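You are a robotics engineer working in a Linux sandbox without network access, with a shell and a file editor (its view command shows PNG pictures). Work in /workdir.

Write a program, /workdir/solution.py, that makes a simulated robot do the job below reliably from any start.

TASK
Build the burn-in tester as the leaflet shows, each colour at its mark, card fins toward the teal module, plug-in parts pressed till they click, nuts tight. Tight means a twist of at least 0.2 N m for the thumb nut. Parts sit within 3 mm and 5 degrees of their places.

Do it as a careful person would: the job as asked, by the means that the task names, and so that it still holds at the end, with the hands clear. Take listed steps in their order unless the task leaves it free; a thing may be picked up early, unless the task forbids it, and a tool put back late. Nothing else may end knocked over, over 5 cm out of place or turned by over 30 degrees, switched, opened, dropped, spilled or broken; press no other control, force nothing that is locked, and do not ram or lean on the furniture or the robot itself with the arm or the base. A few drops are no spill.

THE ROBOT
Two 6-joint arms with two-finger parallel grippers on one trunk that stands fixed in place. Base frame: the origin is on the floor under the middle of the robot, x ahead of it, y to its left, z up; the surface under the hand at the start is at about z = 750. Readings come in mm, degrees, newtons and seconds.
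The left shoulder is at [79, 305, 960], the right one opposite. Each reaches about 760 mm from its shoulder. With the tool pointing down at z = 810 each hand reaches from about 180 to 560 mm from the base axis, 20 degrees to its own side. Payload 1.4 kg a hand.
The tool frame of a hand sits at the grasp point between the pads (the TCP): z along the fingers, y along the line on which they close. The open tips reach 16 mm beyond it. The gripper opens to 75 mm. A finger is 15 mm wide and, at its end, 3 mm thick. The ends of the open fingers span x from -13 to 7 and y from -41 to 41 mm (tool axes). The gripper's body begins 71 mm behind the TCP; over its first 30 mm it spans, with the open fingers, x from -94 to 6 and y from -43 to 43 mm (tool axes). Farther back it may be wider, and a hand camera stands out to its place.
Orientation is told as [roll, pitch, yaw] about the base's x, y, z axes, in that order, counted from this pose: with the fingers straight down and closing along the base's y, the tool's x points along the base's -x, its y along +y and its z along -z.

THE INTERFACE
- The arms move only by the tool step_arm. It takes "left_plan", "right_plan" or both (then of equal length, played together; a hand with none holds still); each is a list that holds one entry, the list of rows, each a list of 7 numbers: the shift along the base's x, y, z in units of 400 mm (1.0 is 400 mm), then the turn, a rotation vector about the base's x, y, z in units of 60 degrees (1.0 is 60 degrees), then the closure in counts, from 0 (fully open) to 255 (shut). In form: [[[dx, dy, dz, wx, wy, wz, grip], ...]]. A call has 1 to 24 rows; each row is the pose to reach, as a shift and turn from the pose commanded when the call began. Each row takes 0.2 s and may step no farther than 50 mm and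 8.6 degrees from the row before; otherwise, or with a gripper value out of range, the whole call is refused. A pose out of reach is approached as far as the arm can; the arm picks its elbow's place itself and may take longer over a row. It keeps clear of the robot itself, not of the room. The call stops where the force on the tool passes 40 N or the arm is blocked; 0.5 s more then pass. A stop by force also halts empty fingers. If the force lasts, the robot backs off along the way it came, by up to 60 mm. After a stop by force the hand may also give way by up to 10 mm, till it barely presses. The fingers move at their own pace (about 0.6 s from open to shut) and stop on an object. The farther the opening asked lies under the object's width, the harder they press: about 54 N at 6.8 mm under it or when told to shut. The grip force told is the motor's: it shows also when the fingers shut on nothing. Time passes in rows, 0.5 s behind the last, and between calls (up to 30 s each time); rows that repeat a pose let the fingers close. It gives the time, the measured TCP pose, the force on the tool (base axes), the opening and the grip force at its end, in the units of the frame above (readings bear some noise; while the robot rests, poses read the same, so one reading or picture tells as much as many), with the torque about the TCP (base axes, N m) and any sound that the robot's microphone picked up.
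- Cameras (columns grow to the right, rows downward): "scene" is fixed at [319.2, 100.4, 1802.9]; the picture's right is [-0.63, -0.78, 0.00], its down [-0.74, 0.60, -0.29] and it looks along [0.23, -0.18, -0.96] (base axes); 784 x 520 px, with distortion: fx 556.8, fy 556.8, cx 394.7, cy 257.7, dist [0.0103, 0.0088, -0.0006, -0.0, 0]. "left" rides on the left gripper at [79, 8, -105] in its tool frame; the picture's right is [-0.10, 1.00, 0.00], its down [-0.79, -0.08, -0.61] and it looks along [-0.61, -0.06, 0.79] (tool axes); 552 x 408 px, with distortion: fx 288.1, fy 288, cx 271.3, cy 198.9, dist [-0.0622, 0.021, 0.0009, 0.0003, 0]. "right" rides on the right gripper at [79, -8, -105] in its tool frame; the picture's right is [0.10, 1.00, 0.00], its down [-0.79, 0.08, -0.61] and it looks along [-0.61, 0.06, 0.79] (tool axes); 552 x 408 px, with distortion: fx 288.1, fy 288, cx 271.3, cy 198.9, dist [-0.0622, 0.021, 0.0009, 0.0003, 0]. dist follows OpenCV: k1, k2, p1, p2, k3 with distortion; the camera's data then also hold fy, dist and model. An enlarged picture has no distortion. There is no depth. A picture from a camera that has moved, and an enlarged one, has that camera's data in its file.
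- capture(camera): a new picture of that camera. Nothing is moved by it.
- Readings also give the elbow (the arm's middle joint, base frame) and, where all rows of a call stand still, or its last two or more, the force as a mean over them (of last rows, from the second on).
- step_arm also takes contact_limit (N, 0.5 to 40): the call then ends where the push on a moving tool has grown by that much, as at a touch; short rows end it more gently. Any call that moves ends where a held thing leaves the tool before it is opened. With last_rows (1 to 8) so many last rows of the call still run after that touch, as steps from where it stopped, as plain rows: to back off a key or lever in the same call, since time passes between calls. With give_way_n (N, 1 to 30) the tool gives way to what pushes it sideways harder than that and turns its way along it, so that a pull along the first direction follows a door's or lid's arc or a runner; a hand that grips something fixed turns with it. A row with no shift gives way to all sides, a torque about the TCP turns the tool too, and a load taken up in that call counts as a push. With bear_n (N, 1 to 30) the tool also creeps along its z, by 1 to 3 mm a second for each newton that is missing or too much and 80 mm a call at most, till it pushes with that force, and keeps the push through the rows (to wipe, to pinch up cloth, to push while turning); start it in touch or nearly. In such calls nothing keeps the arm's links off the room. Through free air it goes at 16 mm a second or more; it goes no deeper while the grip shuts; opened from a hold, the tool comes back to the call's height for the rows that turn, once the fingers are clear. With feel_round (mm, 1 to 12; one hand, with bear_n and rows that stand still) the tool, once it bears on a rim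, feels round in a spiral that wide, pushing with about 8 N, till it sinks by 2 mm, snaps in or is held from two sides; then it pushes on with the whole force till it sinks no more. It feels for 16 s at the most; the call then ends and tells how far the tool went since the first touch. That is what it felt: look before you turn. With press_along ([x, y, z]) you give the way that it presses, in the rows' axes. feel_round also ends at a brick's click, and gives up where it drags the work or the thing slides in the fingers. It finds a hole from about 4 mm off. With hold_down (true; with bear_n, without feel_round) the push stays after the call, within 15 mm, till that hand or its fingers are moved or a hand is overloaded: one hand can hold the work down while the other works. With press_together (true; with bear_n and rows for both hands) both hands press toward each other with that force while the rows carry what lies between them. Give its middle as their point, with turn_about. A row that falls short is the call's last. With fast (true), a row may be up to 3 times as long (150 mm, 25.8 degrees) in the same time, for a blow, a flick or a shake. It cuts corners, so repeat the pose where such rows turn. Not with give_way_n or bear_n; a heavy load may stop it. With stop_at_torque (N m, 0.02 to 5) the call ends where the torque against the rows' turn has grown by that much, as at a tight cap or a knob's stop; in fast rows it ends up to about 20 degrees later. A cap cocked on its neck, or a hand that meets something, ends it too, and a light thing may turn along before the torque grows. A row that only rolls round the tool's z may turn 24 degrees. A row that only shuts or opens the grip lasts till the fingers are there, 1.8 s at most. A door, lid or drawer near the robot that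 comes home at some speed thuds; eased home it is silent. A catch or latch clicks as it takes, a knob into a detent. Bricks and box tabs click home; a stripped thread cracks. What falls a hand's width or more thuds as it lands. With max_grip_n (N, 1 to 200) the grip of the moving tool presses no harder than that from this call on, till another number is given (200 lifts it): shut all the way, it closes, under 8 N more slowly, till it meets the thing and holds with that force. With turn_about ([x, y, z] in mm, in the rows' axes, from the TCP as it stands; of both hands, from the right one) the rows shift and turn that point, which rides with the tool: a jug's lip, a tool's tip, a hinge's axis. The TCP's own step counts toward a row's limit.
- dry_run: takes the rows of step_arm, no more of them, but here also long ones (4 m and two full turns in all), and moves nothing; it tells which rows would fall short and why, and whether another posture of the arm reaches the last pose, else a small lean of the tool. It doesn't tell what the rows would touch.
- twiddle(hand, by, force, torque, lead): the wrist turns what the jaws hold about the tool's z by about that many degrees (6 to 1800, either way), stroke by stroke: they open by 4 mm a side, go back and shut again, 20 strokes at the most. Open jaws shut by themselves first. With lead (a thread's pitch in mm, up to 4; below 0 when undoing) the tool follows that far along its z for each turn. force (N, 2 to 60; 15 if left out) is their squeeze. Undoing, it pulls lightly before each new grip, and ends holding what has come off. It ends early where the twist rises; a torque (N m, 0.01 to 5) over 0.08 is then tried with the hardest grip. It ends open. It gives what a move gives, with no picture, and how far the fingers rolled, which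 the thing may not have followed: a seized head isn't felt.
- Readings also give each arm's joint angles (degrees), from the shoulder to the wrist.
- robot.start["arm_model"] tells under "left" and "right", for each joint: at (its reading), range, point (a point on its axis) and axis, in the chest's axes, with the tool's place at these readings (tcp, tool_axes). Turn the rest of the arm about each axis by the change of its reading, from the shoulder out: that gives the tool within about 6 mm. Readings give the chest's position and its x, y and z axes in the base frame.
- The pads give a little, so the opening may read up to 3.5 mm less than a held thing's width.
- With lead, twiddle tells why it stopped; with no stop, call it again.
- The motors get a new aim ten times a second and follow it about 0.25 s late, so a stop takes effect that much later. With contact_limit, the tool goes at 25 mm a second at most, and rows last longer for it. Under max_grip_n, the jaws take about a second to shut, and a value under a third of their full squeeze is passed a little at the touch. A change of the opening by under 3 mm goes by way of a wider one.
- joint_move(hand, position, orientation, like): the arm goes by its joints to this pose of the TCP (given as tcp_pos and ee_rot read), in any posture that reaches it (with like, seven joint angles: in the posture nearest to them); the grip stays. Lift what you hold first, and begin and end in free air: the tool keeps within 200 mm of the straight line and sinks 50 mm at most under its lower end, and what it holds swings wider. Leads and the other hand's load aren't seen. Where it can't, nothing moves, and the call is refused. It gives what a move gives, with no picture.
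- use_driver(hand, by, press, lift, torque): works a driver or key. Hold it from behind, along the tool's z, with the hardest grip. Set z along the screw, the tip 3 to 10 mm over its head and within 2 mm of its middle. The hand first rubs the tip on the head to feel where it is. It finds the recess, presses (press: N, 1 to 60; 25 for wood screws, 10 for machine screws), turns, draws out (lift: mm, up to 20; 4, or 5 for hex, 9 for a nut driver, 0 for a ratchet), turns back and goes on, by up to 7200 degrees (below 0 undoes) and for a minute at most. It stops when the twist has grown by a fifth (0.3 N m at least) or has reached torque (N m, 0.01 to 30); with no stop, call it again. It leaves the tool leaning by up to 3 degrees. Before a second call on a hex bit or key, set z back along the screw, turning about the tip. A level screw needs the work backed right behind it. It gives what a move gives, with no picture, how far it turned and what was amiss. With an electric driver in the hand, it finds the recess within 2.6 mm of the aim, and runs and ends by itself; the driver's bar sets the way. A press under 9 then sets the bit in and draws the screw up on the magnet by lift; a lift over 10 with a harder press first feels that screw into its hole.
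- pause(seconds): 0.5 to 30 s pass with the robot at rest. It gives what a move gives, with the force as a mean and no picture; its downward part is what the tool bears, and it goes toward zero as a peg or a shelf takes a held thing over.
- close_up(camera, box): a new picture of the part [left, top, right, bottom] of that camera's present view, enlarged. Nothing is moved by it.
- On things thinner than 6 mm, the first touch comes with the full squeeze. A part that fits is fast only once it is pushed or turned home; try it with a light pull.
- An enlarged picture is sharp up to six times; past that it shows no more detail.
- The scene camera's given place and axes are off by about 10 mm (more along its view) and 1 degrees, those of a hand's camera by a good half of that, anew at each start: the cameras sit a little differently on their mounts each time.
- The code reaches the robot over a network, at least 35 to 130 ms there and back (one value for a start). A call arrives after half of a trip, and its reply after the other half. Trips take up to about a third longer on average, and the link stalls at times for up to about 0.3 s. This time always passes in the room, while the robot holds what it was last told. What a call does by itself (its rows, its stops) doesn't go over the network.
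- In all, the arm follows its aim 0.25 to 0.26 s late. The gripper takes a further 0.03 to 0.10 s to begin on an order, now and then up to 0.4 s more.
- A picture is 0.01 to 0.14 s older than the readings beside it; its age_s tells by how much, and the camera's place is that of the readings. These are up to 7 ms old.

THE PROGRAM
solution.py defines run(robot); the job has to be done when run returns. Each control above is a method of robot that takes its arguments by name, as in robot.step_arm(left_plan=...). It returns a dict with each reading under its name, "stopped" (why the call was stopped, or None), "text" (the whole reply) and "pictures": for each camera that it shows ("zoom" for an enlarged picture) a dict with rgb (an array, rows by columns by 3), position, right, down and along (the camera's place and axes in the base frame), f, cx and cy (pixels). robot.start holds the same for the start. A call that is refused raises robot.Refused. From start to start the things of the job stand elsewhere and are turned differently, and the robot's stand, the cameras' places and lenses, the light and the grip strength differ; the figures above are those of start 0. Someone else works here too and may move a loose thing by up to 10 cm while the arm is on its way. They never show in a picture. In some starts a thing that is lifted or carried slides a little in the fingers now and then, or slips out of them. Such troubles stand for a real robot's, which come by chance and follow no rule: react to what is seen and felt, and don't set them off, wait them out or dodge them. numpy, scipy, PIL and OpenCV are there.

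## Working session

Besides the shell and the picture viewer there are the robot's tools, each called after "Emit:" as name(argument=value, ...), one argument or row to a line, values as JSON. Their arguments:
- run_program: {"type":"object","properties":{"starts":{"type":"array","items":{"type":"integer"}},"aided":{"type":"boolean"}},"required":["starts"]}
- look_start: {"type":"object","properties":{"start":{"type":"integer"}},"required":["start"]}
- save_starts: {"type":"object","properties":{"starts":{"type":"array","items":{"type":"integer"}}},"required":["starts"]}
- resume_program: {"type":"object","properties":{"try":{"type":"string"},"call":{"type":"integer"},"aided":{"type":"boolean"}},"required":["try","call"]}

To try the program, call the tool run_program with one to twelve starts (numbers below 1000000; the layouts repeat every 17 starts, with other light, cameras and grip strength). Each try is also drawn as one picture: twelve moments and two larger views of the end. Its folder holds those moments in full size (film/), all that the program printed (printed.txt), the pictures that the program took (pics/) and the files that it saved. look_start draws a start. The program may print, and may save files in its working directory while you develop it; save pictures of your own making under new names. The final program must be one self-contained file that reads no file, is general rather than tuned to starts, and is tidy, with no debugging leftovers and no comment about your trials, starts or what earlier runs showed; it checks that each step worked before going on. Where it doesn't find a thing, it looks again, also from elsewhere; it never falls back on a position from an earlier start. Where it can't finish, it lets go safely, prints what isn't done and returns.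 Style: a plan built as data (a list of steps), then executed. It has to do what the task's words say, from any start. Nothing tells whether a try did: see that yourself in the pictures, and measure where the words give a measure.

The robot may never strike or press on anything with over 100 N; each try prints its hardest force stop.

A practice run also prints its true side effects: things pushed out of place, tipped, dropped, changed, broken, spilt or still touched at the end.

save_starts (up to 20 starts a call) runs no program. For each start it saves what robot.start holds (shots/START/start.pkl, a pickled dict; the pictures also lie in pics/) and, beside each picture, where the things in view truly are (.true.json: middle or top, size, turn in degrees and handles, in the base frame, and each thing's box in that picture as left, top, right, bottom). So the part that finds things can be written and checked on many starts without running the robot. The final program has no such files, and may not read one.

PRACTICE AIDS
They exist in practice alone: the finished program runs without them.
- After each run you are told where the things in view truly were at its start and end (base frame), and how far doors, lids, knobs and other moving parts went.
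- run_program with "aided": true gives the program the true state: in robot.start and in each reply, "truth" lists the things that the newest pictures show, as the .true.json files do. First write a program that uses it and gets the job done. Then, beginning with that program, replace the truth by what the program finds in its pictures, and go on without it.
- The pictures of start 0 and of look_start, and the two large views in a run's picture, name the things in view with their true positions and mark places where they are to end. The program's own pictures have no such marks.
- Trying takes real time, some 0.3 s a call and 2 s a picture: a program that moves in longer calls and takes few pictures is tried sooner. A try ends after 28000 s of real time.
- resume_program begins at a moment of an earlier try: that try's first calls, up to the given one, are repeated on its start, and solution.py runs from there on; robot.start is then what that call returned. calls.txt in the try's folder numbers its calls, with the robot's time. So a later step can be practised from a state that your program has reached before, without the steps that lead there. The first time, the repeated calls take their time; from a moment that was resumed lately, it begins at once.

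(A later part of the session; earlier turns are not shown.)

```bash
cd /workdir; wc -l src/*.py dev/*.py; ls; ls tries 2>/dev/null | tail -20
```

```text
   115 src/a_geom.py
   364 src/b_track.py
    79 src/c_models.py
    79 src/d_kin.py
    81 src/e_hand.py
   279 src/f_arm.py
    68 src/g_parts.py
    97 src/h_cell.py
   153 src/i_plan.py
   256 src/j_survey.py
   252 src/k_skills.py
   219 src/l_fit.py
    73 src/m_run.py
    10 dev/build.py
    17 dev/devlog.py
     3 dev/ed.py
    41 dev/feas.py
    42 dev/fitboard.py
    20 dev/fitnut.py
    62 dev/fitparts.py
    37 dev/h.py
    86 dev/lib.py
    15 dev/mont.py
    24 dev/nr.py
     6 dev/show.py
    11 dev/slides.py
     9 dev/st1.py
    13 dev/stats.py
    20 dev/stiff.py
     9 dev/sv2.py
    18 dev/sv3.py
    12 dev/t1.py
     4 dev/t2.py
    10 dev/t3.py
    13 dev/top.py
  2597 total
dev
old
pics
runs
shots
solution.py
src
src_bak1
src_bak2
src_bak3
start0
```

```bash
cd /workdir; cat src/a_geom.py src/b_track.py
```

```text
"""Builds the burn-in tester with two arms, a scene camera and two hand cameras.

Lengths are in mm, angles in degrees, poses are 4 x 4 matrices.
"""
import heapq
from collections import namedtuple
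from itertools import permutations
from operator import itemgetter

import cv2
import numpy as np
from scipy.spatial.transform import Rotation

cv2.setNumThreads(1)

# ---------------------------------------------------------------- poses

TABLE = 750.0
X, Y, Z = np.eye(3)
DOWN = np.diag([-1.0, 1.0, -1.0])
CUBE = np.mgrid[-1:2:2, -1:2:2, -1:2:2].reshape(3, -1).T


def rot(vector):
    return cv2.Rodrigues(np.radians(np.asarray(vector, float)))[0]


def rotvec(matrix):
    return np.degrees(Rotation.from_matrix(matrix[:3, :3]).as_rotvec())


def pose(place=(0, 0, 0), turn=None):
    out = np.eye(4)
    out[:3, 3] = place
    if turn is not None:
        out[:3, :3] = turn
    return out


def flat(x, y, yaw=0.0, z=TABLE):
    return pose((x, y, z), rot(Z * yaw))


def turned(p, yaw):
    return p @ pose(turn=rot(Z * yaw))


def inv(p):
    return pose(-p[:3, :3].T @ p[:3, 3], p[:3, :3].T)


def apply(p, points):
    return np.asarray(points, float) @ p[:3, :3].T + p[:3, 3]


def shifted(p, shift):
    return pose(p[:3, 3] + shift, p[:3, :3])


def nudged(p, twist):
    """The pose after a shift and a turn about its own origin, both in the outer axes."""
    return pose(p[:3, 3] + twist[:3], rot(twist[3:]) @ p[:3, :3])


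def between(a, b):
    """The twist that nudges a into b."""
    return np.r_[b[:3, 3] - a[:3, 3], rotvec(b[:3, :3] @ a[:3, :3].T)]


def steps(a, b, count):
    """So many evenly spaced poses that lead from a to b."""
    twist = between(a, b)
    return [nudged(a, twist * (k + 1) / count) for k in range(count)]


def yaw_of(p):
    return np.degrees(np.arctan2(p[1, 0] - p[0, 1], p[0, 0] + p[1, 1]))


def lean_of(p):
    return np.degrees(np.arccos(np.clip(p[2, 2], -1, 1)))


def upright(p, height=0.0):
    """The pose without its lean, kept in place at that height."""
    return pose(apply(p, Z * height) - Z * height, rot(Z * yaw_of(p)))


def wrap(angle, period=360.0):
    return (angle + period / 2) % period - period / 2


def norm(v):
    return float(np.linalg.norm(v))


def lever(axes, point):
    """The twist about a point that unit shifts along and turns about the axes of a pose make."""
    out = np.kron(np.eye(2), axes[:3, :3])
    out[:3, 3:] = np.radians(np.cross(axes[:3, :3].T, point - axes[:3, 3])).T
    return out


def scatter(spread, place=None, axes=None):
    """The covariance of a pose that is uncertain by spread along and about its own or the given axes."""
    root = np.diag(np.maximum(spread, 0.01))
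    if place is not None:
        root = lever(place if axes is None else axes, place[:3, 3]) @ root
    return root @ root.T


def aim(yaw, tilt):
    """Tool axes with a level closing line and the fingers tilted away from the hand camera."""
    return rot(Z * yaw) @ rot(-Y * tilt) @ DOWN


# ---------------------------------------------------------------- shapes and edge fitting

COLOURS = {
    'wood': (222, 190, 145), 'pcb': (35, 120, 70), 'black': (42, 42, 46), 'navy': (45, 72, 120),
    'steel': (170, 175, 182), 'post': (105, 130, 115), 'gold': (225, 215, 150), 'brass': (195, 168, 65),
    'teal': (45, 155, 145), 'grey': (125, 125, 135), 'blue': (45, 75, 190), 'purple': (135, 60, 175),
    'red': (210, 55, 65), 'yellow': (225, 195, 45), 'green': (55, 175, 85), 'white': (225, 228, 228),
    'orange': (228, 125, 50), 'finger': (50, 50, 52), 'card': (45, 45, 40), 'hole': (30, 28, 25)}
SWELLING = 0.2  # by how much a thing's outline may differ from its model all round
PAINTS = list(COLOURS)
PALETTE = np.array(list(COLOURS.values()), np.float32)


def box(paint, x, y, z):
    return paint, -1, (x[0], y[0], z[0]), (x[1], y[1], z[1])


def block(paint, x, y, length, width, z):
    return box(paint, (x - length / 2, x + length / 2), (y - width / 2, y + width / 2), z)


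def rod(paint, axis, middle, radius, span):
    lo, hi = np.array(middle, float) - radius, np.array(middle, float) + radius
    lo[axis], hi[axis] = span
    return paint, axis, lo, hi


def frame(paint, x, y, length, width, wall, z):
    """Four walls round a pocket; length and width are the outer ones."""
    return ([block(paint, x + s * (length - wall) / 2, y, wall, width, z) for s in (-1, 1)]
            + [block(paint, x, y + s * (width - wall) / 2, length - 2 * wall, wall, z) for s in (-1, 1)])


class Shape:
    """A rigid thing made of boxes and rods along its axes, with points spread over their edges."""

    def __init__(self, solids, spacing=2.0):
        self.solids = solids
        self.paint = np.array([PAINTS.index(s[0]) for s in solids])
        self.axis = np.array([s[1] for s in solids])
        self.lo = np.array([s[2] for s in solids], np.float32)
        self.hi = np.array([s[3] for s in solids], np.float32)
        self.low, self.high = self.lo.min(0), self.hi.max(0)
        self.middle = (self.low + self.high) / 2.0
        self.radius = np.median(self.hi - self.lo, axis=1) / 2 * (self.axis >= 0)
        self.corners = np.array([[(self.low, self.high)[i >> k & 1][k] for k in range(3)] for i in range(8)])
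        self.spacing = spacing
        edges = [e for i in range(len(solids)) for e in self._edges(i)]
        self.points, self.ways, self.owner = self._stack(edges)

    @staticmethod
    def _stack(edges):
        return (np.concatenate([p for p, _, _ in edges]),
                np.concatenate([np.broadcast_to(w, p.shape) for p, w, _ in edges]),
                np.concatenate([np.full(len(p), i) for p, _, i in edges]))

    def _line(self, i, k, point):
        length = self.hi[i, k] - self.lo[i, k]
        count = int(length / self.spacing + 0.3)
        points = np.tile(np.asarray(point, float), (count, 1))
        points[:, k] = self.lo[i, k] + length * (np.arange(count) + 1) / (count + 1)
        return points, np.eye(3)[k], i

    def _edges(self, i):
        lo, hi, k = self.lo[i], self.hi[i], self.axis[i]
        thin = hi - lo < 0.3
        if k < 0:
            for k in range(3):
                a, b = (k + 1) % 3, (k + 2) % 3
                for u in (hi[a], lo[a])[:2 - thin[a]]:
                    for v in (hi[b], lo[b])[:2 - thin[b]]:
                        yield self._line(i, k, u * np.eye(3)[a] + v * np.eye(3)[b])
            return
        a, b = np.eye(3)[(k + 1) % 3], np.eye(3)[(k + 2) % 3]
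        radius = (hi - lo) @ a / 2
        count = max(8, int(2 * np.pi * radius / self.spacing))
        angle = np.arange(count)[:, None] * 2 * np.pi / count
        for end in (hi[k], lo[k])[:2 - thin[k]]:
            points = (lo + hi) / 2 + radius * (np.cos(angle) * a + np.sin(angle) * b)
            points[:, k] = end
            yield points, np.cos(angle) * b - np.sin(angle) * a, i

    def outline(self, eye):
        """The fixed edge points together with the rods' silhouettes as seen from eye."""
        edges = []
        for i in np.nonzero(self.axis >= 0)[0]:
            k = self.axis[i]
            middle = (self.lo[i] + self.hi[i]) / 2
            side = np.cross(np.eye(3)[k], eye - middle)
            side *= (self.hi[i] - self.lo[i])[(k + 1) % 3] / 2 / max(norm(side), 1e-6)
            edges += [self._line(i, k, middle + side), self._line(i, k, middle - side)]
        if not edges:
            return self.points, self.ways, self.owner
        return tuple(np.concatenate(p) for p in zip((self.points, self.ways, self.owner), self._stack(edges)))

    def edges(self, view, place, others):
        return Edges(view, self, place, others)

    def cast(self, eye, rays):
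        """Distance, solid and face (0 to 2: normal axis, 3: round) that each ray meets first."""
        eye, rays = eye.astype(np.float32), rays.astype(np.float32)
        slope = 1 / np.where(np.abs(rays) < 1e-7, np.float32(1e-7), rays)
        a, b = (self.low - eye) * slope, (self.high - eye) * slope
        near = np.nonzero(np.minimum(a, b).max(1) <= np.maximum(a, b).min(1))[0]
        depth = np.full(len(rays), np.inf, np.float32)
        solid, face = np.zeros((2, len(rays)), int)
        if not len(near):
            return depth, solid, face
        rays, slope = rays[near], slope[near]
        a = (self.lo - eye).T[:, None, :] * slope.T[:, :, None]
        b = (self.hi - eye).T[:, None, :] * slope.T[:, :, None]
        enters, leave = np.minimum(a, b), np.maximum(a, b).min(0)
        enter = enters.max(0)
        for i in np.nonzero(self.axis >= 0)[0]:
            across = [(self.axis[i] + 1) % 3, (self.axis[i] + 2) % 3]
            radius = (self.hi[i] - self.lo[i])[across[0]] / 2
            off, way = (eye - (self.lo[i] + self.hi[i]) / 2)[across], rays[:, across]
            square = (way * way).sum(1) + 1e-9
            mid = -(way @ off) / square
            room = (radius ** 2 - ((off + way * mid[:, None]) ** 2).sum(1)) / square
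            half = np.sqrt(np.maximum(room, 0))
            enter[:, i] = np.where(room > 0, np.maximum(enter[:, i], mid - half), np.inf)
            leave[:, i] = np.minimum(leave[:, i], mid + half)
        enter[(enter > leave) | (enter < 0)] = np.inf
        first, rows = enter.argmin(1), np.arange(len(near))
        planes = enters[:, rows, first]
        depth[near], solid[near] = enter[rows, first], first
        face[near] = np.where(depth[near] > planes.max(0) + 1e-3, 3, planes.argmax(0))
        return depth, solid, face


def joined(bodies):
    """One shape made of placed shapes that stand square to each other."""
    return Shape([(paint, axis, *np.sort(apply(place, (lo, hi)), axis=0)) for shape, place in bodies
                  for paint, axis, lo, hi in shape.solids], bodies[0][0].spacing)


class View:
    """A picture without distortion and the pose of its camera (x right, y down, z along)."""

    def __init__(self, picture):
        image = np.asarray(picture['rgb'])
        self.f, self.centre = float(picture['f']), np.array([picture['cx'], picture['cy']], float)
        if picture.get('dist') is not None:
            cx, cy = self.centre
            seen = np.array([[self.f, 0, cx], [0, picture.get('fy', self.f), cy], [0, 0, 1]])
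            ideal = np.array([[self.f, 0, cx], [0, self.f, cy], [0, 0, 1]])
            maps = cv2.initUndistortRectifyMap(seen, np.asarray(picture['dist'], float), None, ideal,
                                               image.shape[1::-1], cv2.CV_32FC1)
            image = cv2.remap(image, *maps, cv2.INTER_CUBIC, borderMode=cv2.BORDER_REPLICATE)
        self.rgb = image
        self.size = np.array(image.shape[1::-1])
        self.smooth = cv2.GaussianBlur(image.astype(np.float32), (0, 0), 0.7)
        u, _, v = np.linalg.svd(np.array([picture['right'], picture['down'], picture['along']], float).T)
        self.pose = pose(picture['position'], u @ v)
        self.blind = np.zeros(image.shape[:2], np.uint8)

    def project(self, points):
        local = apply(inv(self.pose), points)
        return local[..., :2] / np.maximum(local[..., 2:], 1.0) * self.f + self.centre

    def rays(self, pixels):
        rays = np.c_[(np.reshape(pixels, (-1, 2)) - self.centre) / self.f, np.ones(np.size(pixels) // 2)]
        return rays / np.linalg.norm(rays, axis=1)[:, None] @ self.pose[:3, :3].T

    def on_plane(self, pixels, z):
        rays = self.rays(pixels)
        return self.pose[:3, 3] + rays * ((z - self.pose[2, 3]) / rays[:, 2])[:, None]

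    def blank(self, pieces):
        """Marks what the convex pieces hide."""
        for piece in pieces:
            cv2.fillConvexPoly(self.blind, cv2.convexHull(np.rint(self.project(piece)).astype(np.int32)), 1)
        self.blind = cv2.dilate(self.blind, np.ones((2 * int(2 + self.f / 300) + 1,) * 2, np.uint8))

    def sees(self, pixels, margin=3):
        inside = np.all((pixels > margin) & (pixels < self.size - 1 - margin), axis=-1)
        u, v = np.moveaxis(np.clip(pixels, 0, self.size - 1).astype(int), -1, 0)
        return inside & (self.blind[v, u] == 0)

    def sample(self, pixels):
        pixels = pixels.astype(np.float32)
        return cv2.remap(self.smooth, pixels[..., 0], pixels[..., 1], cv2.INTER_LINEAR,
                         borderMode=cv2.BORDER_REPLICATE)

    def colours(self, points, bodies):
        """The colour seen at each point; not a number where the point is hidden."""
        pixels = self.project(points)
        shown = self.trace(pixels, bodies)[0] > np.linalg.norm(points - self.pose[:3, 3], axis=1) - 2
        return np.where((shown & self.sees(pixels))[:, None], self.sample(pixels[None])[0], np.nan)

    def trace(self, pixels, bodies):
        """Distance, body (-1: the table), solid and shade (paint * 4 + face) behind each pixel."""
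        rays = self.rays(pixels)
        depth = np.full(len(rays), 1e5)
        body, solid, shade = np.full(len(rays), -1), np.zeros(len(rays), int), np.full(len(rays), 2)
        for k, (shape, place) in enumerate(bodies):
            back = inv(place)
            d, s, f = shape.cast(apply(back, self.pose[:3, 3]), rays @ back[:3, :3].T)
            hit = d < depth
            depth[hit], body[hit], solid[hit], shade[hit] = d[hit], k, s[hit], (shape.paint[s] * 4 + f)[hit]
        return depth, body, solid, shade


class Edges:
    """The edges of a placed shape that one view shows, with the colour step expected across each."""

    def __init__(self, view, shape, place, others=(), limit=900):
        self.view = view
        points, ways, owner = shape.outline(apply(inv(place), view.pose[:3, 3]))
        keep = np.nonzero(view.sees(view.project(apply(place, points)), 6))[0]
        if len(keep) > 3 * limit:
            keep = np.sort(np.random.default_rng(0).choice(keep, 3 * limit, replace=False))
        self.index, self.points, self.ways, owner = keep, points[keep], ways[keep], owner[keep]
        self.count = 0
        if not len(keep):
            return
        pixels, normals = self.locate(place)
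        distance = np.linalg.norm(apply(place, self.points) - view.pose[:3, 3], axis=1)
        sides = np.concatenate([pixels - 1.2 * normals, pixels + 1.2 * normals])
        depth, body, solid, shade = (a.reshape(2, -1) for a in view.trace(sides, [(shape, place), *others]))
        slack = 0.6 + 5 * distance / view.f + np.sqrt(3 * shape.radius[owner] * distance / view.f)
        mine = (body == 0) & (solid == owner) & (np.abs(depth - distance) < slack)
        painted = shade[0] // 4 != shade[1] // 4
        good = mine.any(0) & (depth > distance - slack).all(0) & (shade[0] != shade[1])
        eaves = (body < 0) & (np.abs(self.points[:, 2] - 4.75) < 1) & (place[2, 3] < TABLE + 6) & (np.abs(self.ways[:, 2]) < 0.5)
        shade[eaves], lit = 3, ~eaves.any(0)  # under an overhang the table lies in shadow
        self.index, self.points, self.ways = keep[good], self.points[good], self.ways[good]
        self.shade, self.painted, self.count = shade[:, good], (painted & lit)[good], int(good.sum())
        self.step = (PALETTE[self.shade[1] // 4] - PALETTE[self.shade[0] // 4]) * lit[good, None]
        self.swelling = (((body[0] == 0) * 1.0 - (body[1] == 0)) * view.f / distance)[good]

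    def locate(self, place):
        pixels = self.view.project(apply(place, self.points))
        along = self.view.project(apply(place, self.points + 0.1 * self.ways)) - pixels
        along /= np.linalg.norm(along, axis=1)[:, None] + 1e-9
        return pixels, along[:, ::-1] * (1, -1)

    def learn_colours(self, place):
        """Replaces the nominal colour steps by those that the picture shows beside the edges."""
        pixels, normals = self.locate(place)
        seen = self.view.sample(np.array([pixels - 2 * normals, pixels + 2 * normals]))
        pair = self.shade.min(0) * 1000 + self.shade.max(0)
        sign = np.where(self.shade[0] < self.shade[1], 1, -1)[:, None]
        for key in np.unique(pair):
            rows = pair == key
            if rows.sum() >= 4:
                step = np.median(((seen[1] - seen[0]) * sign)[rows], axis=0) * sign[rows]
                self.step[rows] = 0.25 * self.step[rows] + 0.75 * step

    def response(self, place, reach):
        """How well the expected step shows at each whole-pixel offset along each edge's normal."""
        pixels, normals = self.locate(place)
        offsets = np.arange(-reach - 2, reach + 3)
        line = pixels[:, None] + offsets[:, None] * normals[:, None]
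        aside = normals[:, None, ::-1] * (1.3, -1.3)
        profile = sum(self.view.sample(line + k * aside) for k in (-1, 0, 1)) / 3
        change = profile[:, 2:] - profile[:, :-2]
        way = self.step / (np.linalg.norm(self.step, axis=1)[:, None] + 1e-3)
        forward = np.einsum('nsc,nc->ns', change, way)
        astray = np.linalg.norm(change - forward[..., None] * way[:, None], axis=2)
        vague = np.linalg.norm(self.step, axis=1)[:, None] < 8
        return pixels, normals, np.where(vague, np.linalg.norm(change, axis=2), forward - 0.3 * astray)

    def measure(self, place, reach):
        """Offset in pixels from each edge to its match, and the match's weight."""
        pixels, normals, score = self.response(place, reach)
        inner = score[:, 1:-1]
        peaks = (inner >= score[:, :-2]) & (inner >= score[:, 2:])
        offsets = np.arange(-reach, reach + 1)
        best = (np.sqrt(np.maximum(inner, 0)) * peaks * np.exp(-0.6 * (offsets / reach) ** 2)).argmax(1)
        rows = np.arange(self.count)
        a, b, c = score[rows, best], score[rows, best + 1], score[rows, best + 2]
        offset = offsets[best] + np.clip(0.5 * (a - c) / np.minimum(a - 2 * b + c, -1e-3), -0.6, 0.6)
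        weight = np.clip((b - 4) / 25, 0, 1) * peaks[rows, best] * np.where(self.painted, 1, 0.4)
        return pixels, normals, offset, weight

    def slopes(self, place, normals):
        """Pixels along the normals for each mm and degree of a nudge of the shape."""
        view = self.view
        world = apply(place, self.points)
        local = apply(inv(view.pose), world)
        push = np.c_[normals, -(normals * local[:, :2]).sum(1) / local[:, 2]] * (view.f / local[:, 2:])
        push = push @ view.pose[:3, :3].T
        return np.c_[push, np.radians(np.cross(world - place[:3, 3], push))]

    def best_shift(self, place, reach):
        """The shift in the picture, up to reach pixels, under which the edges match best."""
        _, normals, score = self.response(place, int(1.42 * reach) + 1)
        score = np.clip(score, 0, 45)[self.painted][::1 + self.count // 400]
        normals = normals[self.painted][::1 + self.count // 400]
        grid = np.mgrid[-reach:reach + 1, -reach:reach + 1].reshape(2, -1).T
        column = np.rint(normals @ grid.T).astype(int) + score.shape[1] // 2
        total = np.take_along_axis(score, column, 1).sum(0) * (1 - 0.12 * (grid ** 2).sum(1) / reach ** 2)
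        return grid[total.argmax()]


class Fit:
    """A fitted pose, the share of the edges that matched, their number and the pose's information.

    Its support is that share among the edges that fix the pose's least proven direction.
    """

    def __init__(self, place, share=0.0, count=0, information=None, support=0.0):
        self.pose, self.share, self.count, self.information, self.support = place, share, count, information, support
        self.merit = share * min(1, count / 40) * min(1, 0.6 + support)


def fit_shape(views, shape, guess, covariance, others=(), search=0, reaches=(6, 4, 3, 2), start=None):
    """Fits a shape to its edges in the views, held to the guess by its covariance."""
    prior = np.linalg.inv(covariance)
    place = guess if start is None else start
    swollen = np.diag([0] * 6 + [SWELLING ** -2.0])
    swollen[:6, :6] = prior
    if search:
        edges = shape.edges(views[0], place, others)
        if edges.count < 8 or edges.painted.sum() < 6:
            return Fit(guess)
        shift = edges.best_shift(place, int(search))
        normals = edges.locate(place)[1]
        slopes = edges.slopes(place, normals) * np.sqrt(20 / edges.count)
        wanted = normals @ shift * np.sqrt(20 / edges.count)
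        place = nudged(place, np.linalg.solve(slopes.T @ slopes + prior, slopes.T @ wanted))
    for turn, reach in enumerate(reaches):
        if turn in (0, len(reaches) - 2):
            found = [e for e in (shape.edges(v, place, others) for v in views) if e.count]
            if sum(e.count for e in found) < 8:
                return Fit(guess)
            for edges in found if turn else ():
                edges.learn_colours(place)
        matches = [e.measure(place, reach) for e in found]
        slopes = np.concatenate([np.c_[e.slopes(place, m[1]), e.swelling] for e, m in zip(found, matches)])
        offset, weight = (np.concatenate([m[k] for m in matches]) for k in (2, 3))
        gone, twist = np.r_[between(guess, place), 0], np.zeros(7)
        for scale in np.geomspace(reach, max(0.6, reach / 5), 5):
            trust = weight / (1 + ((offset - slopes @ twist) / scale) ** 2) ** 1.5
            information = slopes.T @ (slopes * trust[:, None]) / (1 + trust.sum() / 150)
            pull = slopes.T @ (offset * trust) / (1 + trust.sum() / 150)
            twist = np.linalg.solve(information + swollen, pull - swollen @ gone)
        place = nudged(place, twist[:6])
    information = information[:6, :6] - np.outer(information[6, :6], information[6, :6]) / (information + swollen)[6, 6]
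    painted = np.concatenate([e.painted & (np.linalg.norm(e.step, axis=1) > 20) for e in found])
    matched = (np.abs(offset - slopes @ twist) < 1.3) & (weight > 0.15) & painted
    proven, expected = (slopes[rows, :6].T @ slopes[rows, :6] + 3 * prior for rows in (matched, painted))
    support = np.linalg.eigvals(np.linalg.solve(expected, proven)).real.min()
    return Fit(place, matched.sum() / max(painted.sum(), 1), int(matched.sum()), information, support)


def search_shape(views, shape, guess, covariance, others=(), good=0.7, tries=12):
    """Fits a shape from starts scattered round the guess until one matches well."""
    rng, spread = np.random.default_rng(len(shape.points)), np.sqrt(np.diag(covariance))
    scale = views[0].f / norm(apply(guess, shape.middle) - views[0].pose[:3, 3])
    blur = scale * (spread[:3].max() + np.radians(spread[3:].max()) * norm(shape.high - shape.low) / 4)
    reaches = [r for r in (12, 9, 6, 4, 3, 2) if r < max(5, 2.5 * blur)]
    best = Fit(guess)
    for turn in range(tries):
        start = nudged(guess, rng.multivariate_normal(np.zeros(6), covariance) * (turn > 2))
        search = min(70, (2.5 if turn != 2 else 6) * blur + 2) if turn else 0
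        fit = fit_shape(views, shape, guess, 4 * covariance, others, search, reaches, start)
        best = max(best, fit, key=lambda f: f.merit)
        if best.share > good and best.support > 0.3 and (turn or blur < 3):
            break
    return fit_shape(views, shape, guess, 4 * covariance, others, 0, (3, 2, 2), best.pose) if best.count else best
```

```bash
cd /workdir; cat src/c_models.py src/d_kin.py src/e_hand.py
```

```text
# ---------------------------------------------------------------- the kit

PCB, POST_TOP, STUD_TOP = 13.6, 79.6, 99.0
ROW = 26.0 * np.arange(2, -3, -1)
POSTS = ((12.0, 79.0), (12.0, -79.0))
KIT_PAINTS = {'module': ('grey', 'teal'), 'card': ('red', 'yellow', 'green', 'white', 'orange'),
              'fuse': ('purple', 'orange', 'orange', 'purple', 'orange')}
MARKS = {'module': [(-74.5, y, PCB) for y in (106, -106)], 'card': [(-24.8, y, 34.5) for y in ROW],
         'fuse': [(-65.5, y, PCB) for y in ROW]}


def chassis_shape(marks):
    """Origin on the table under the middle, x toward the fan sockets; the marks run from +y to -y."""
    film = (PCB, PCB + 0.05)
    solids = [block('steel', 0, 0, 177, 258, (4, 13)), block('pcb', 0, 0, 172.6, 252, (13, PCB))]
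    solids += [box('navy', x, (-64, 64), (PCB, 46.75)) for x in ((-24.7, -21.7), (46.3, 49.3))]
    for side, (x, y), mark in zip((1, -1), POSTS, marks['module']):
        solids += [rod('gold', 2, (end, side * 122, 0), 2.5, film) for end in (-82, 82)]
        solids += frame('black', 58, side * 106, 19, 25, 1.8, (PCB, 19.3))
        solids += frame('black', -45, side * 106, 45, 25, 2, (PCB, 19.1))
        solids += frame('navy', 71, side * 36, 22.2, 66.8, 2.7, (PCB, 29.5))
        solids += [rod('post', 2, (x, y, 0), 5.5, (PCB, POST_TOP)), rod('steel', 2, (x, y, 0), 2.8, (POST_TOP, STUD_TOP)),
                   block(mark, -74.5, side * 106, 6, 24, film)]
    for tooth in zip([*(ROW + 1.5), -64], [64, *(ROW - 1.5)]):
        solids += [box('navy', x, tooth, (PCB, 48.3)) for x in ((-21.7, -18), (42.3, 46.3))]
    for y, card, fuse in zip(ROW, marks['card'], marks['fuse']):
        solids += frame('black', 12, y, 53.3, 6.5, 2.2, (PCB, 20.7)) + frame('black', -57.7, y, 8.2, 22.1, 2.6, (PCB, 21.2))
        solids += [rod(card, 0, (0, y, 34.5), 6, (-24.75, -24.7)), block(fuse, -65.5, y, 6, 16, film)]
    return Shape(solids)


def module_shape(paint):
    return Shape([block(paint, 0, 0, 52, 29.9, (5.5, 25.5)), block('black', 0, 0, 40, 20, (0, 5.5))], 1.5)


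def relay_shape():
    return Shape([block('blue', 0, 0, 21, 27.9, (5.5, 33.5)), block('black', 0, 0, 14.2, 20.2, (0, 5.5))], 1.2)


def fan_shape():
    return Shape([block('black', 0, 0, 15, 60, (0, 60))], 1.5)


def card_shape(paint):
    """The fins stand out toward -y."""
    return Shape([block(paint, 0, 0, 47.6, 11.7, (52.7, 64)), block('card', 0, 0, 66, 1.6, (7.5, 53.3)),
                  block('card', 0, 0, 48, 1.6, (0, 7.5)), box('grey', (-13, 13), (-7, -0.8), (20, 43.4))], 1.5)


def fuse_shape(paint):
    return Shape([block(paint, 0, 0, 5.1, 18.8, (7.2, 19))] + [block('steel', 0, y, 0.8, 5.2, (0, 7.2)) for y in (-4.7, 4.7)], 0.8)


def bar_shape():
    return Shape([block('steel', 0, 0, 22, 180, (0, 9))] + [rod('hole', 2, (0, y, 0), 3.4, (9, 9.05)) for _, y in POSTS], 1.5)


def nut_shape():
    return Shape([rod('brass', 2, (0, 0, 0), 12.55, (4, 14)), rod('brass', 2, (0, 0, 0), 7, (0, 4)),
                  rod('hole', 2, (0, 0, 0), 3.5, (14, 14.05))], 1.0)


def rack_shape():
    return Shape([block('black', 0, 0, 80, 170, (0, 4))]
                 + [s for k in range(-2, 3) for s in frame('black', 0, 32 * k, 73.4, 9, 3, (4, 20))])


def fan_tray_shape():
    return Shape([block('black', 0, 0, 44, 176, (0, 4))] + [s for y in (-48, 48) for s in frame('black', 0, y, 22, 67, 2.7, (4, 15))])


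def fuse_strip_shape():
    return Shape([block('black', 0, 0, 30, 180, (0, 3.7))] + [block('black', 0, 36 * k, 8.6, 23, (3.7, 11.2)) for k in range(-2, 3)], 1.5)


def bar_rest_shape():
    return Shape([block('black', 0, 0, 36, 130, (0, 4))] + [block('black', 0, y, 28, 6, (4, 12)) for y in (-50, 50)])

# ---------------------------------------------------------------- kinematics

JOINTS = [0, 1, 3, 4, 5, 6]


class Chain:
    """Forward and closed-form inverse kinematics of one arm."""

    def __init__(self, model, chest):
        self.at = np.array(model['at'])[JOINTS]
        self.range = np.array(model['range'])[JOINTS]
        self.points = np.array(model['point'])[JOINTS] + chest
        self.axes = np.array(model['axis'])[JOINTS]
        self.axes /= np.linalg.norm(self.axes, axis=1)[:, None]
        u, _, v = np.linalg.svd(np.array(model['tool_axes']).T)
        self.tool = pose(np.array(model['tcp']) + chest, u @ v)
        tool, points, axes = self.forward([0, 0, 90, 0, 90, 0])
        self.base, self.shoulder = points[0, :2], np.array([points[1, 0] - points[0, 0], points[1, 2]])
        self.upper = points[2, 2] - points[1, 2]
        forearm = (points[3] - points[2])[[0, 2]]
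        self.lower, self.kink = norm(forearm), np.degrees(np.arctan2(forearm[1], forearm[0]))
        self.wrist = points[4, 0] - points[3, 0]
        self.wrist_in_tool = apply(inv(tool), (points[4, 0], points[3, 1], points[3, 2]))
        self.signs = np.sign([axes[0, 2], axes[4, 2], axes[5, 0]])

    def forward(self, angles):
        """The tool's pose, and a point on and the direction of each joint's axis."""
        turn, shift = np.eye(3), np.zeros(3)
        points, axes = np.zeros((2, 6, 3))
        for i in range(6):
            points[i], axes[i] = turn @ self.points[i] + shift, turn @ self.axes[i]
            turn = turn @ rot(self.axes[i] * (angles[i] - self.at[i]))
            shift = points[i] - turn @ self.points[i]
        return pose(shift, turn) @ self.tool, points, axes

    def wrist_angles(self, tool):
        """Heading of the arm's plane, and the tool's pitch, swing and roll relative to it."""
        centre = apply(tool, self.wrist_in_tool)
        heading = np.degrees(np.arctan2(centre[1] - self.base[1], centre[0] - self.base[0]))
        local = rot(-Z * heading) @ tool[:3, :3]
        pitch = np.degrees(np.arctan2(-local[2, 2], local[0, 2]))
        swing = np.degrees(np.arcsin(np.clip(local[1, 2], -1, 1)))
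        rest = rot(-Z * swing) @ rot(-Y * pitch) @ local
        return heading, pitch, swing, np.degrees(np.arctan2(rest[2, 1], rest[1, 1]))

    def polar(self, tool):
        """Radius, bearing and height of the TCP about the shoulder, then the wrist's angles."""
        dx, dy = tool[:2, 3] - self.base
        return np.array([np.hypot(dx, dy), np.arctan2(dy, dx), tool[2, 3], *self.wrist_angles(tool)])

    def from_polar(self, values):
        radius, bearing, height, heading, pitch, swing, roll = values
        turn = rot(Z * heading) @ rot(Y * pitch) @ rot(Z * swing) @ rot(X * roll) @ rot(Y * 90)
        return pose((*(self.base + radius * np.array([np.cos(bearing), np.sin(bearing)])), height), turn)

    def margin(self, angles):
        return 4 * min((angles - self.range[:, 0]).min(), (self.range[:, 1] - angles).min())

    def inverse(self, tool):
        """Joint angles, and the room left (mm of stretch or of joint travel; negative: unreachable)."""
        centre = apply(tool, self.wrist_in_tool)
        heading, pitch, swing, roll = self.wrist_angles(tool)
        out = norm(centre[:2] - self.base) - self.shoulder[0] - self.wrist * np.cos(np.radians(pitch))
        up = centre[2] - self.shoulder[1] + self.wrist * np.sin(np.radians(pitch))
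        span = np.hypot(out, up)
        bend = np.arccos(np.clip((span ** 2 - self.upper ** 2 - self.lower ** 2) / (2 * self.upper * self.lower), -1, 1))
        lift = np.degrees(np.arctan2(out, up) - np.arctan2(self.lower * np.sin(bend), self.upper + self.lower * np.cos(bend)))
        elbow = np.degrees(bend) + self.kink
        angles = np.array([heading * self.signs[0], lift, elbow, pitch - lift - elbow + 90,
                           90 + swing * self.signs[1], roll * self.signs[2]])
        return angles, min(self.upper + self.lower - span, self.margin(angles))

    def jacobian(self, angles, point=None):
        """Twist of the tool (at point) for one degree of each joint."""
        tool, points, axes = self.forward(angles)
        point = tool[:3, 3] if point is None else point
        return np.r_[np.radians(np.cross(axes, point - points)).T, axes.T]



# ---------------------------------------------------------------- the gripper

OPEN, TIP = 75.0, 16.0
PAD = np.array([0.0, 0.0, 8.0])
FINGER = np.array([(16, -4, 2.5), (3, -15.5, 5.2), (-8, -26, 7.3), (-27, -45, 15), (-45, -72, 22.7), (-52, -94, 26),
                   (-66, -94, 30)])  # z, far x, thickness
HAND_BOUNDS = np.array([(-94, -55, -80), (-94, 55, -80), (100, 0, -110), (0, -45, TIP), (0, 45, TIP)])
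FINGER_OUTLINE = (((6, 3.46, 13.5), (6, 7.08, -5.9), 24, 1), ((6, 8.08, -10.9), (6, 22.66, -45), 14, 1),
                  ((6, 0.7, 15.8), (6, 1.5, 15.8), 6, 1), ((-4.74, 0, 15), (-15.5, 0, 2.77), 14, -1),
                  ((-17.5, 0, 0.27), (-32.8, 0, -25), 10, -1))


def finger_sections(gap, side, heights):
    """Corners of one finger's cross-sections, in the tool's frame."""
    far, thick = (np.interp(heights, FINGER[::-1, 0], FINGER[::-1, k]) for k in (1, 2))
    return np.array([[(x, side * (gap / 2 + y), z) for x in (a, 6) for y in (0, t)] for z, a, t in zip(heights, far, thick)])


def gripper_outlines(gap):
    """Convex pieces of the gripper that the hand camera sees."""
    pieces = [np.array([(x, y, z) for x in (-94, 7) for y in (-gap / 2 - 36, gap / 2 + 36) for z in (-62, -100)])]
    for side in (1, -1):
        sections = finger_sections(gap, side, FINGER[:, 0])
        pieces += [sections[k:k + 2].reshape(-1, 3) for k in range(len(sections) - 1)]
    return pieces


def gripper_points(gap, camera):
    """Points over the fingers, the body, the wrist and the hand camera, in the tool's frame."""
    points = []
    for side in (1, -1):
        for a, b, c, d in finger_sections(gap, side, np.r_[16:-10:-4, -12:-66:-5]):
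            count = int((c[0] - a[0]) / 5) + 2
            points += [np.linspace(a, c, count), np.linspace(b, d, count), np.linspace(a, b, 5)[1:-1], [(c + d) / 2]]
    wide = max(43, gap / 2 + 30)
    points.append(np.mgrid[-94:6:15j, -wide:wide:15j, -64:-101:2j].reshape(3, -1).T)
    ring = 38 * np.array([(np.cos(a), np.sin(a), 0) for a in np.arange(16) * np.pi / 8])
    points += [ring + (-44, 0, z) for z in (-120, -150, -180, -210, -250)]
    lens = camera[:3, 3] - 10 * camera[:3, 2]
    points += [apply(camera, np.mgrid[-13:13:4j, -13:13:4j, -24:2:4j].reshape(3, -1).T), np.linspace(lens, (-10, 0, -125), 12)]
    return np.concatenate(points)


def clearance(points, bodies):
    """The least distance from the points to the table and the bodies; negative inside them."""
    least = points[:, 2].min() - TABLE
    for shape, place in bodies:
        local = apply(inv(place), points)
        near = local[np.all((local > shape.low - 25) & (local < shape.high + 25), axis=1)][:, None]
        if len(near):
            outside = np.maximum(shape.lo - near, near - shape.hi)
            least = min(least, (np.linalg.norm(np.maximum(outside, 0), axis=2) + np.minimum(outside.max(2), 0)).min())
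    return float(least)


class FingerEdges(Edges):
    """The dark fingers' outline against what lies behind them."""

    def __init__(self, view, place):
        points, ways = [], []
        for side in (1, -1):
            for a, b, count, sense in FINGER_OUTLINE[:5 if view.gap > 60 else 3]:
                a, b = (np.add(p, (0, view.gap / 2, 0)) * (1, side, 1) for p in (a, b))
                points.append(np.linspace(a, b, count))
                ways.append(np.tile((b - a) / norm(b - a) * side * sense, (count, 1)))
        points, ways = np.concatenate(points), np.concatenate(ways)
        keep = view.sees(view.project(apply(place, points)), 6)
        self.view, self.points, self.ways, self.count = view, points[keep], ways[keep], int(keep.sum())
        self.painted, self.step = np.ones(self.count, bool), np.full((self.count, 3), 100.0)
        self.swelling = np.zeros(self.count)

    def learn_colours(self, place):
        """The fingers are darker than nearly everything, so the nominal step stays."""


class Fingers:
    @staticmethod
    def edges(view, place, others):
        return FingerEdges(view, place)
```

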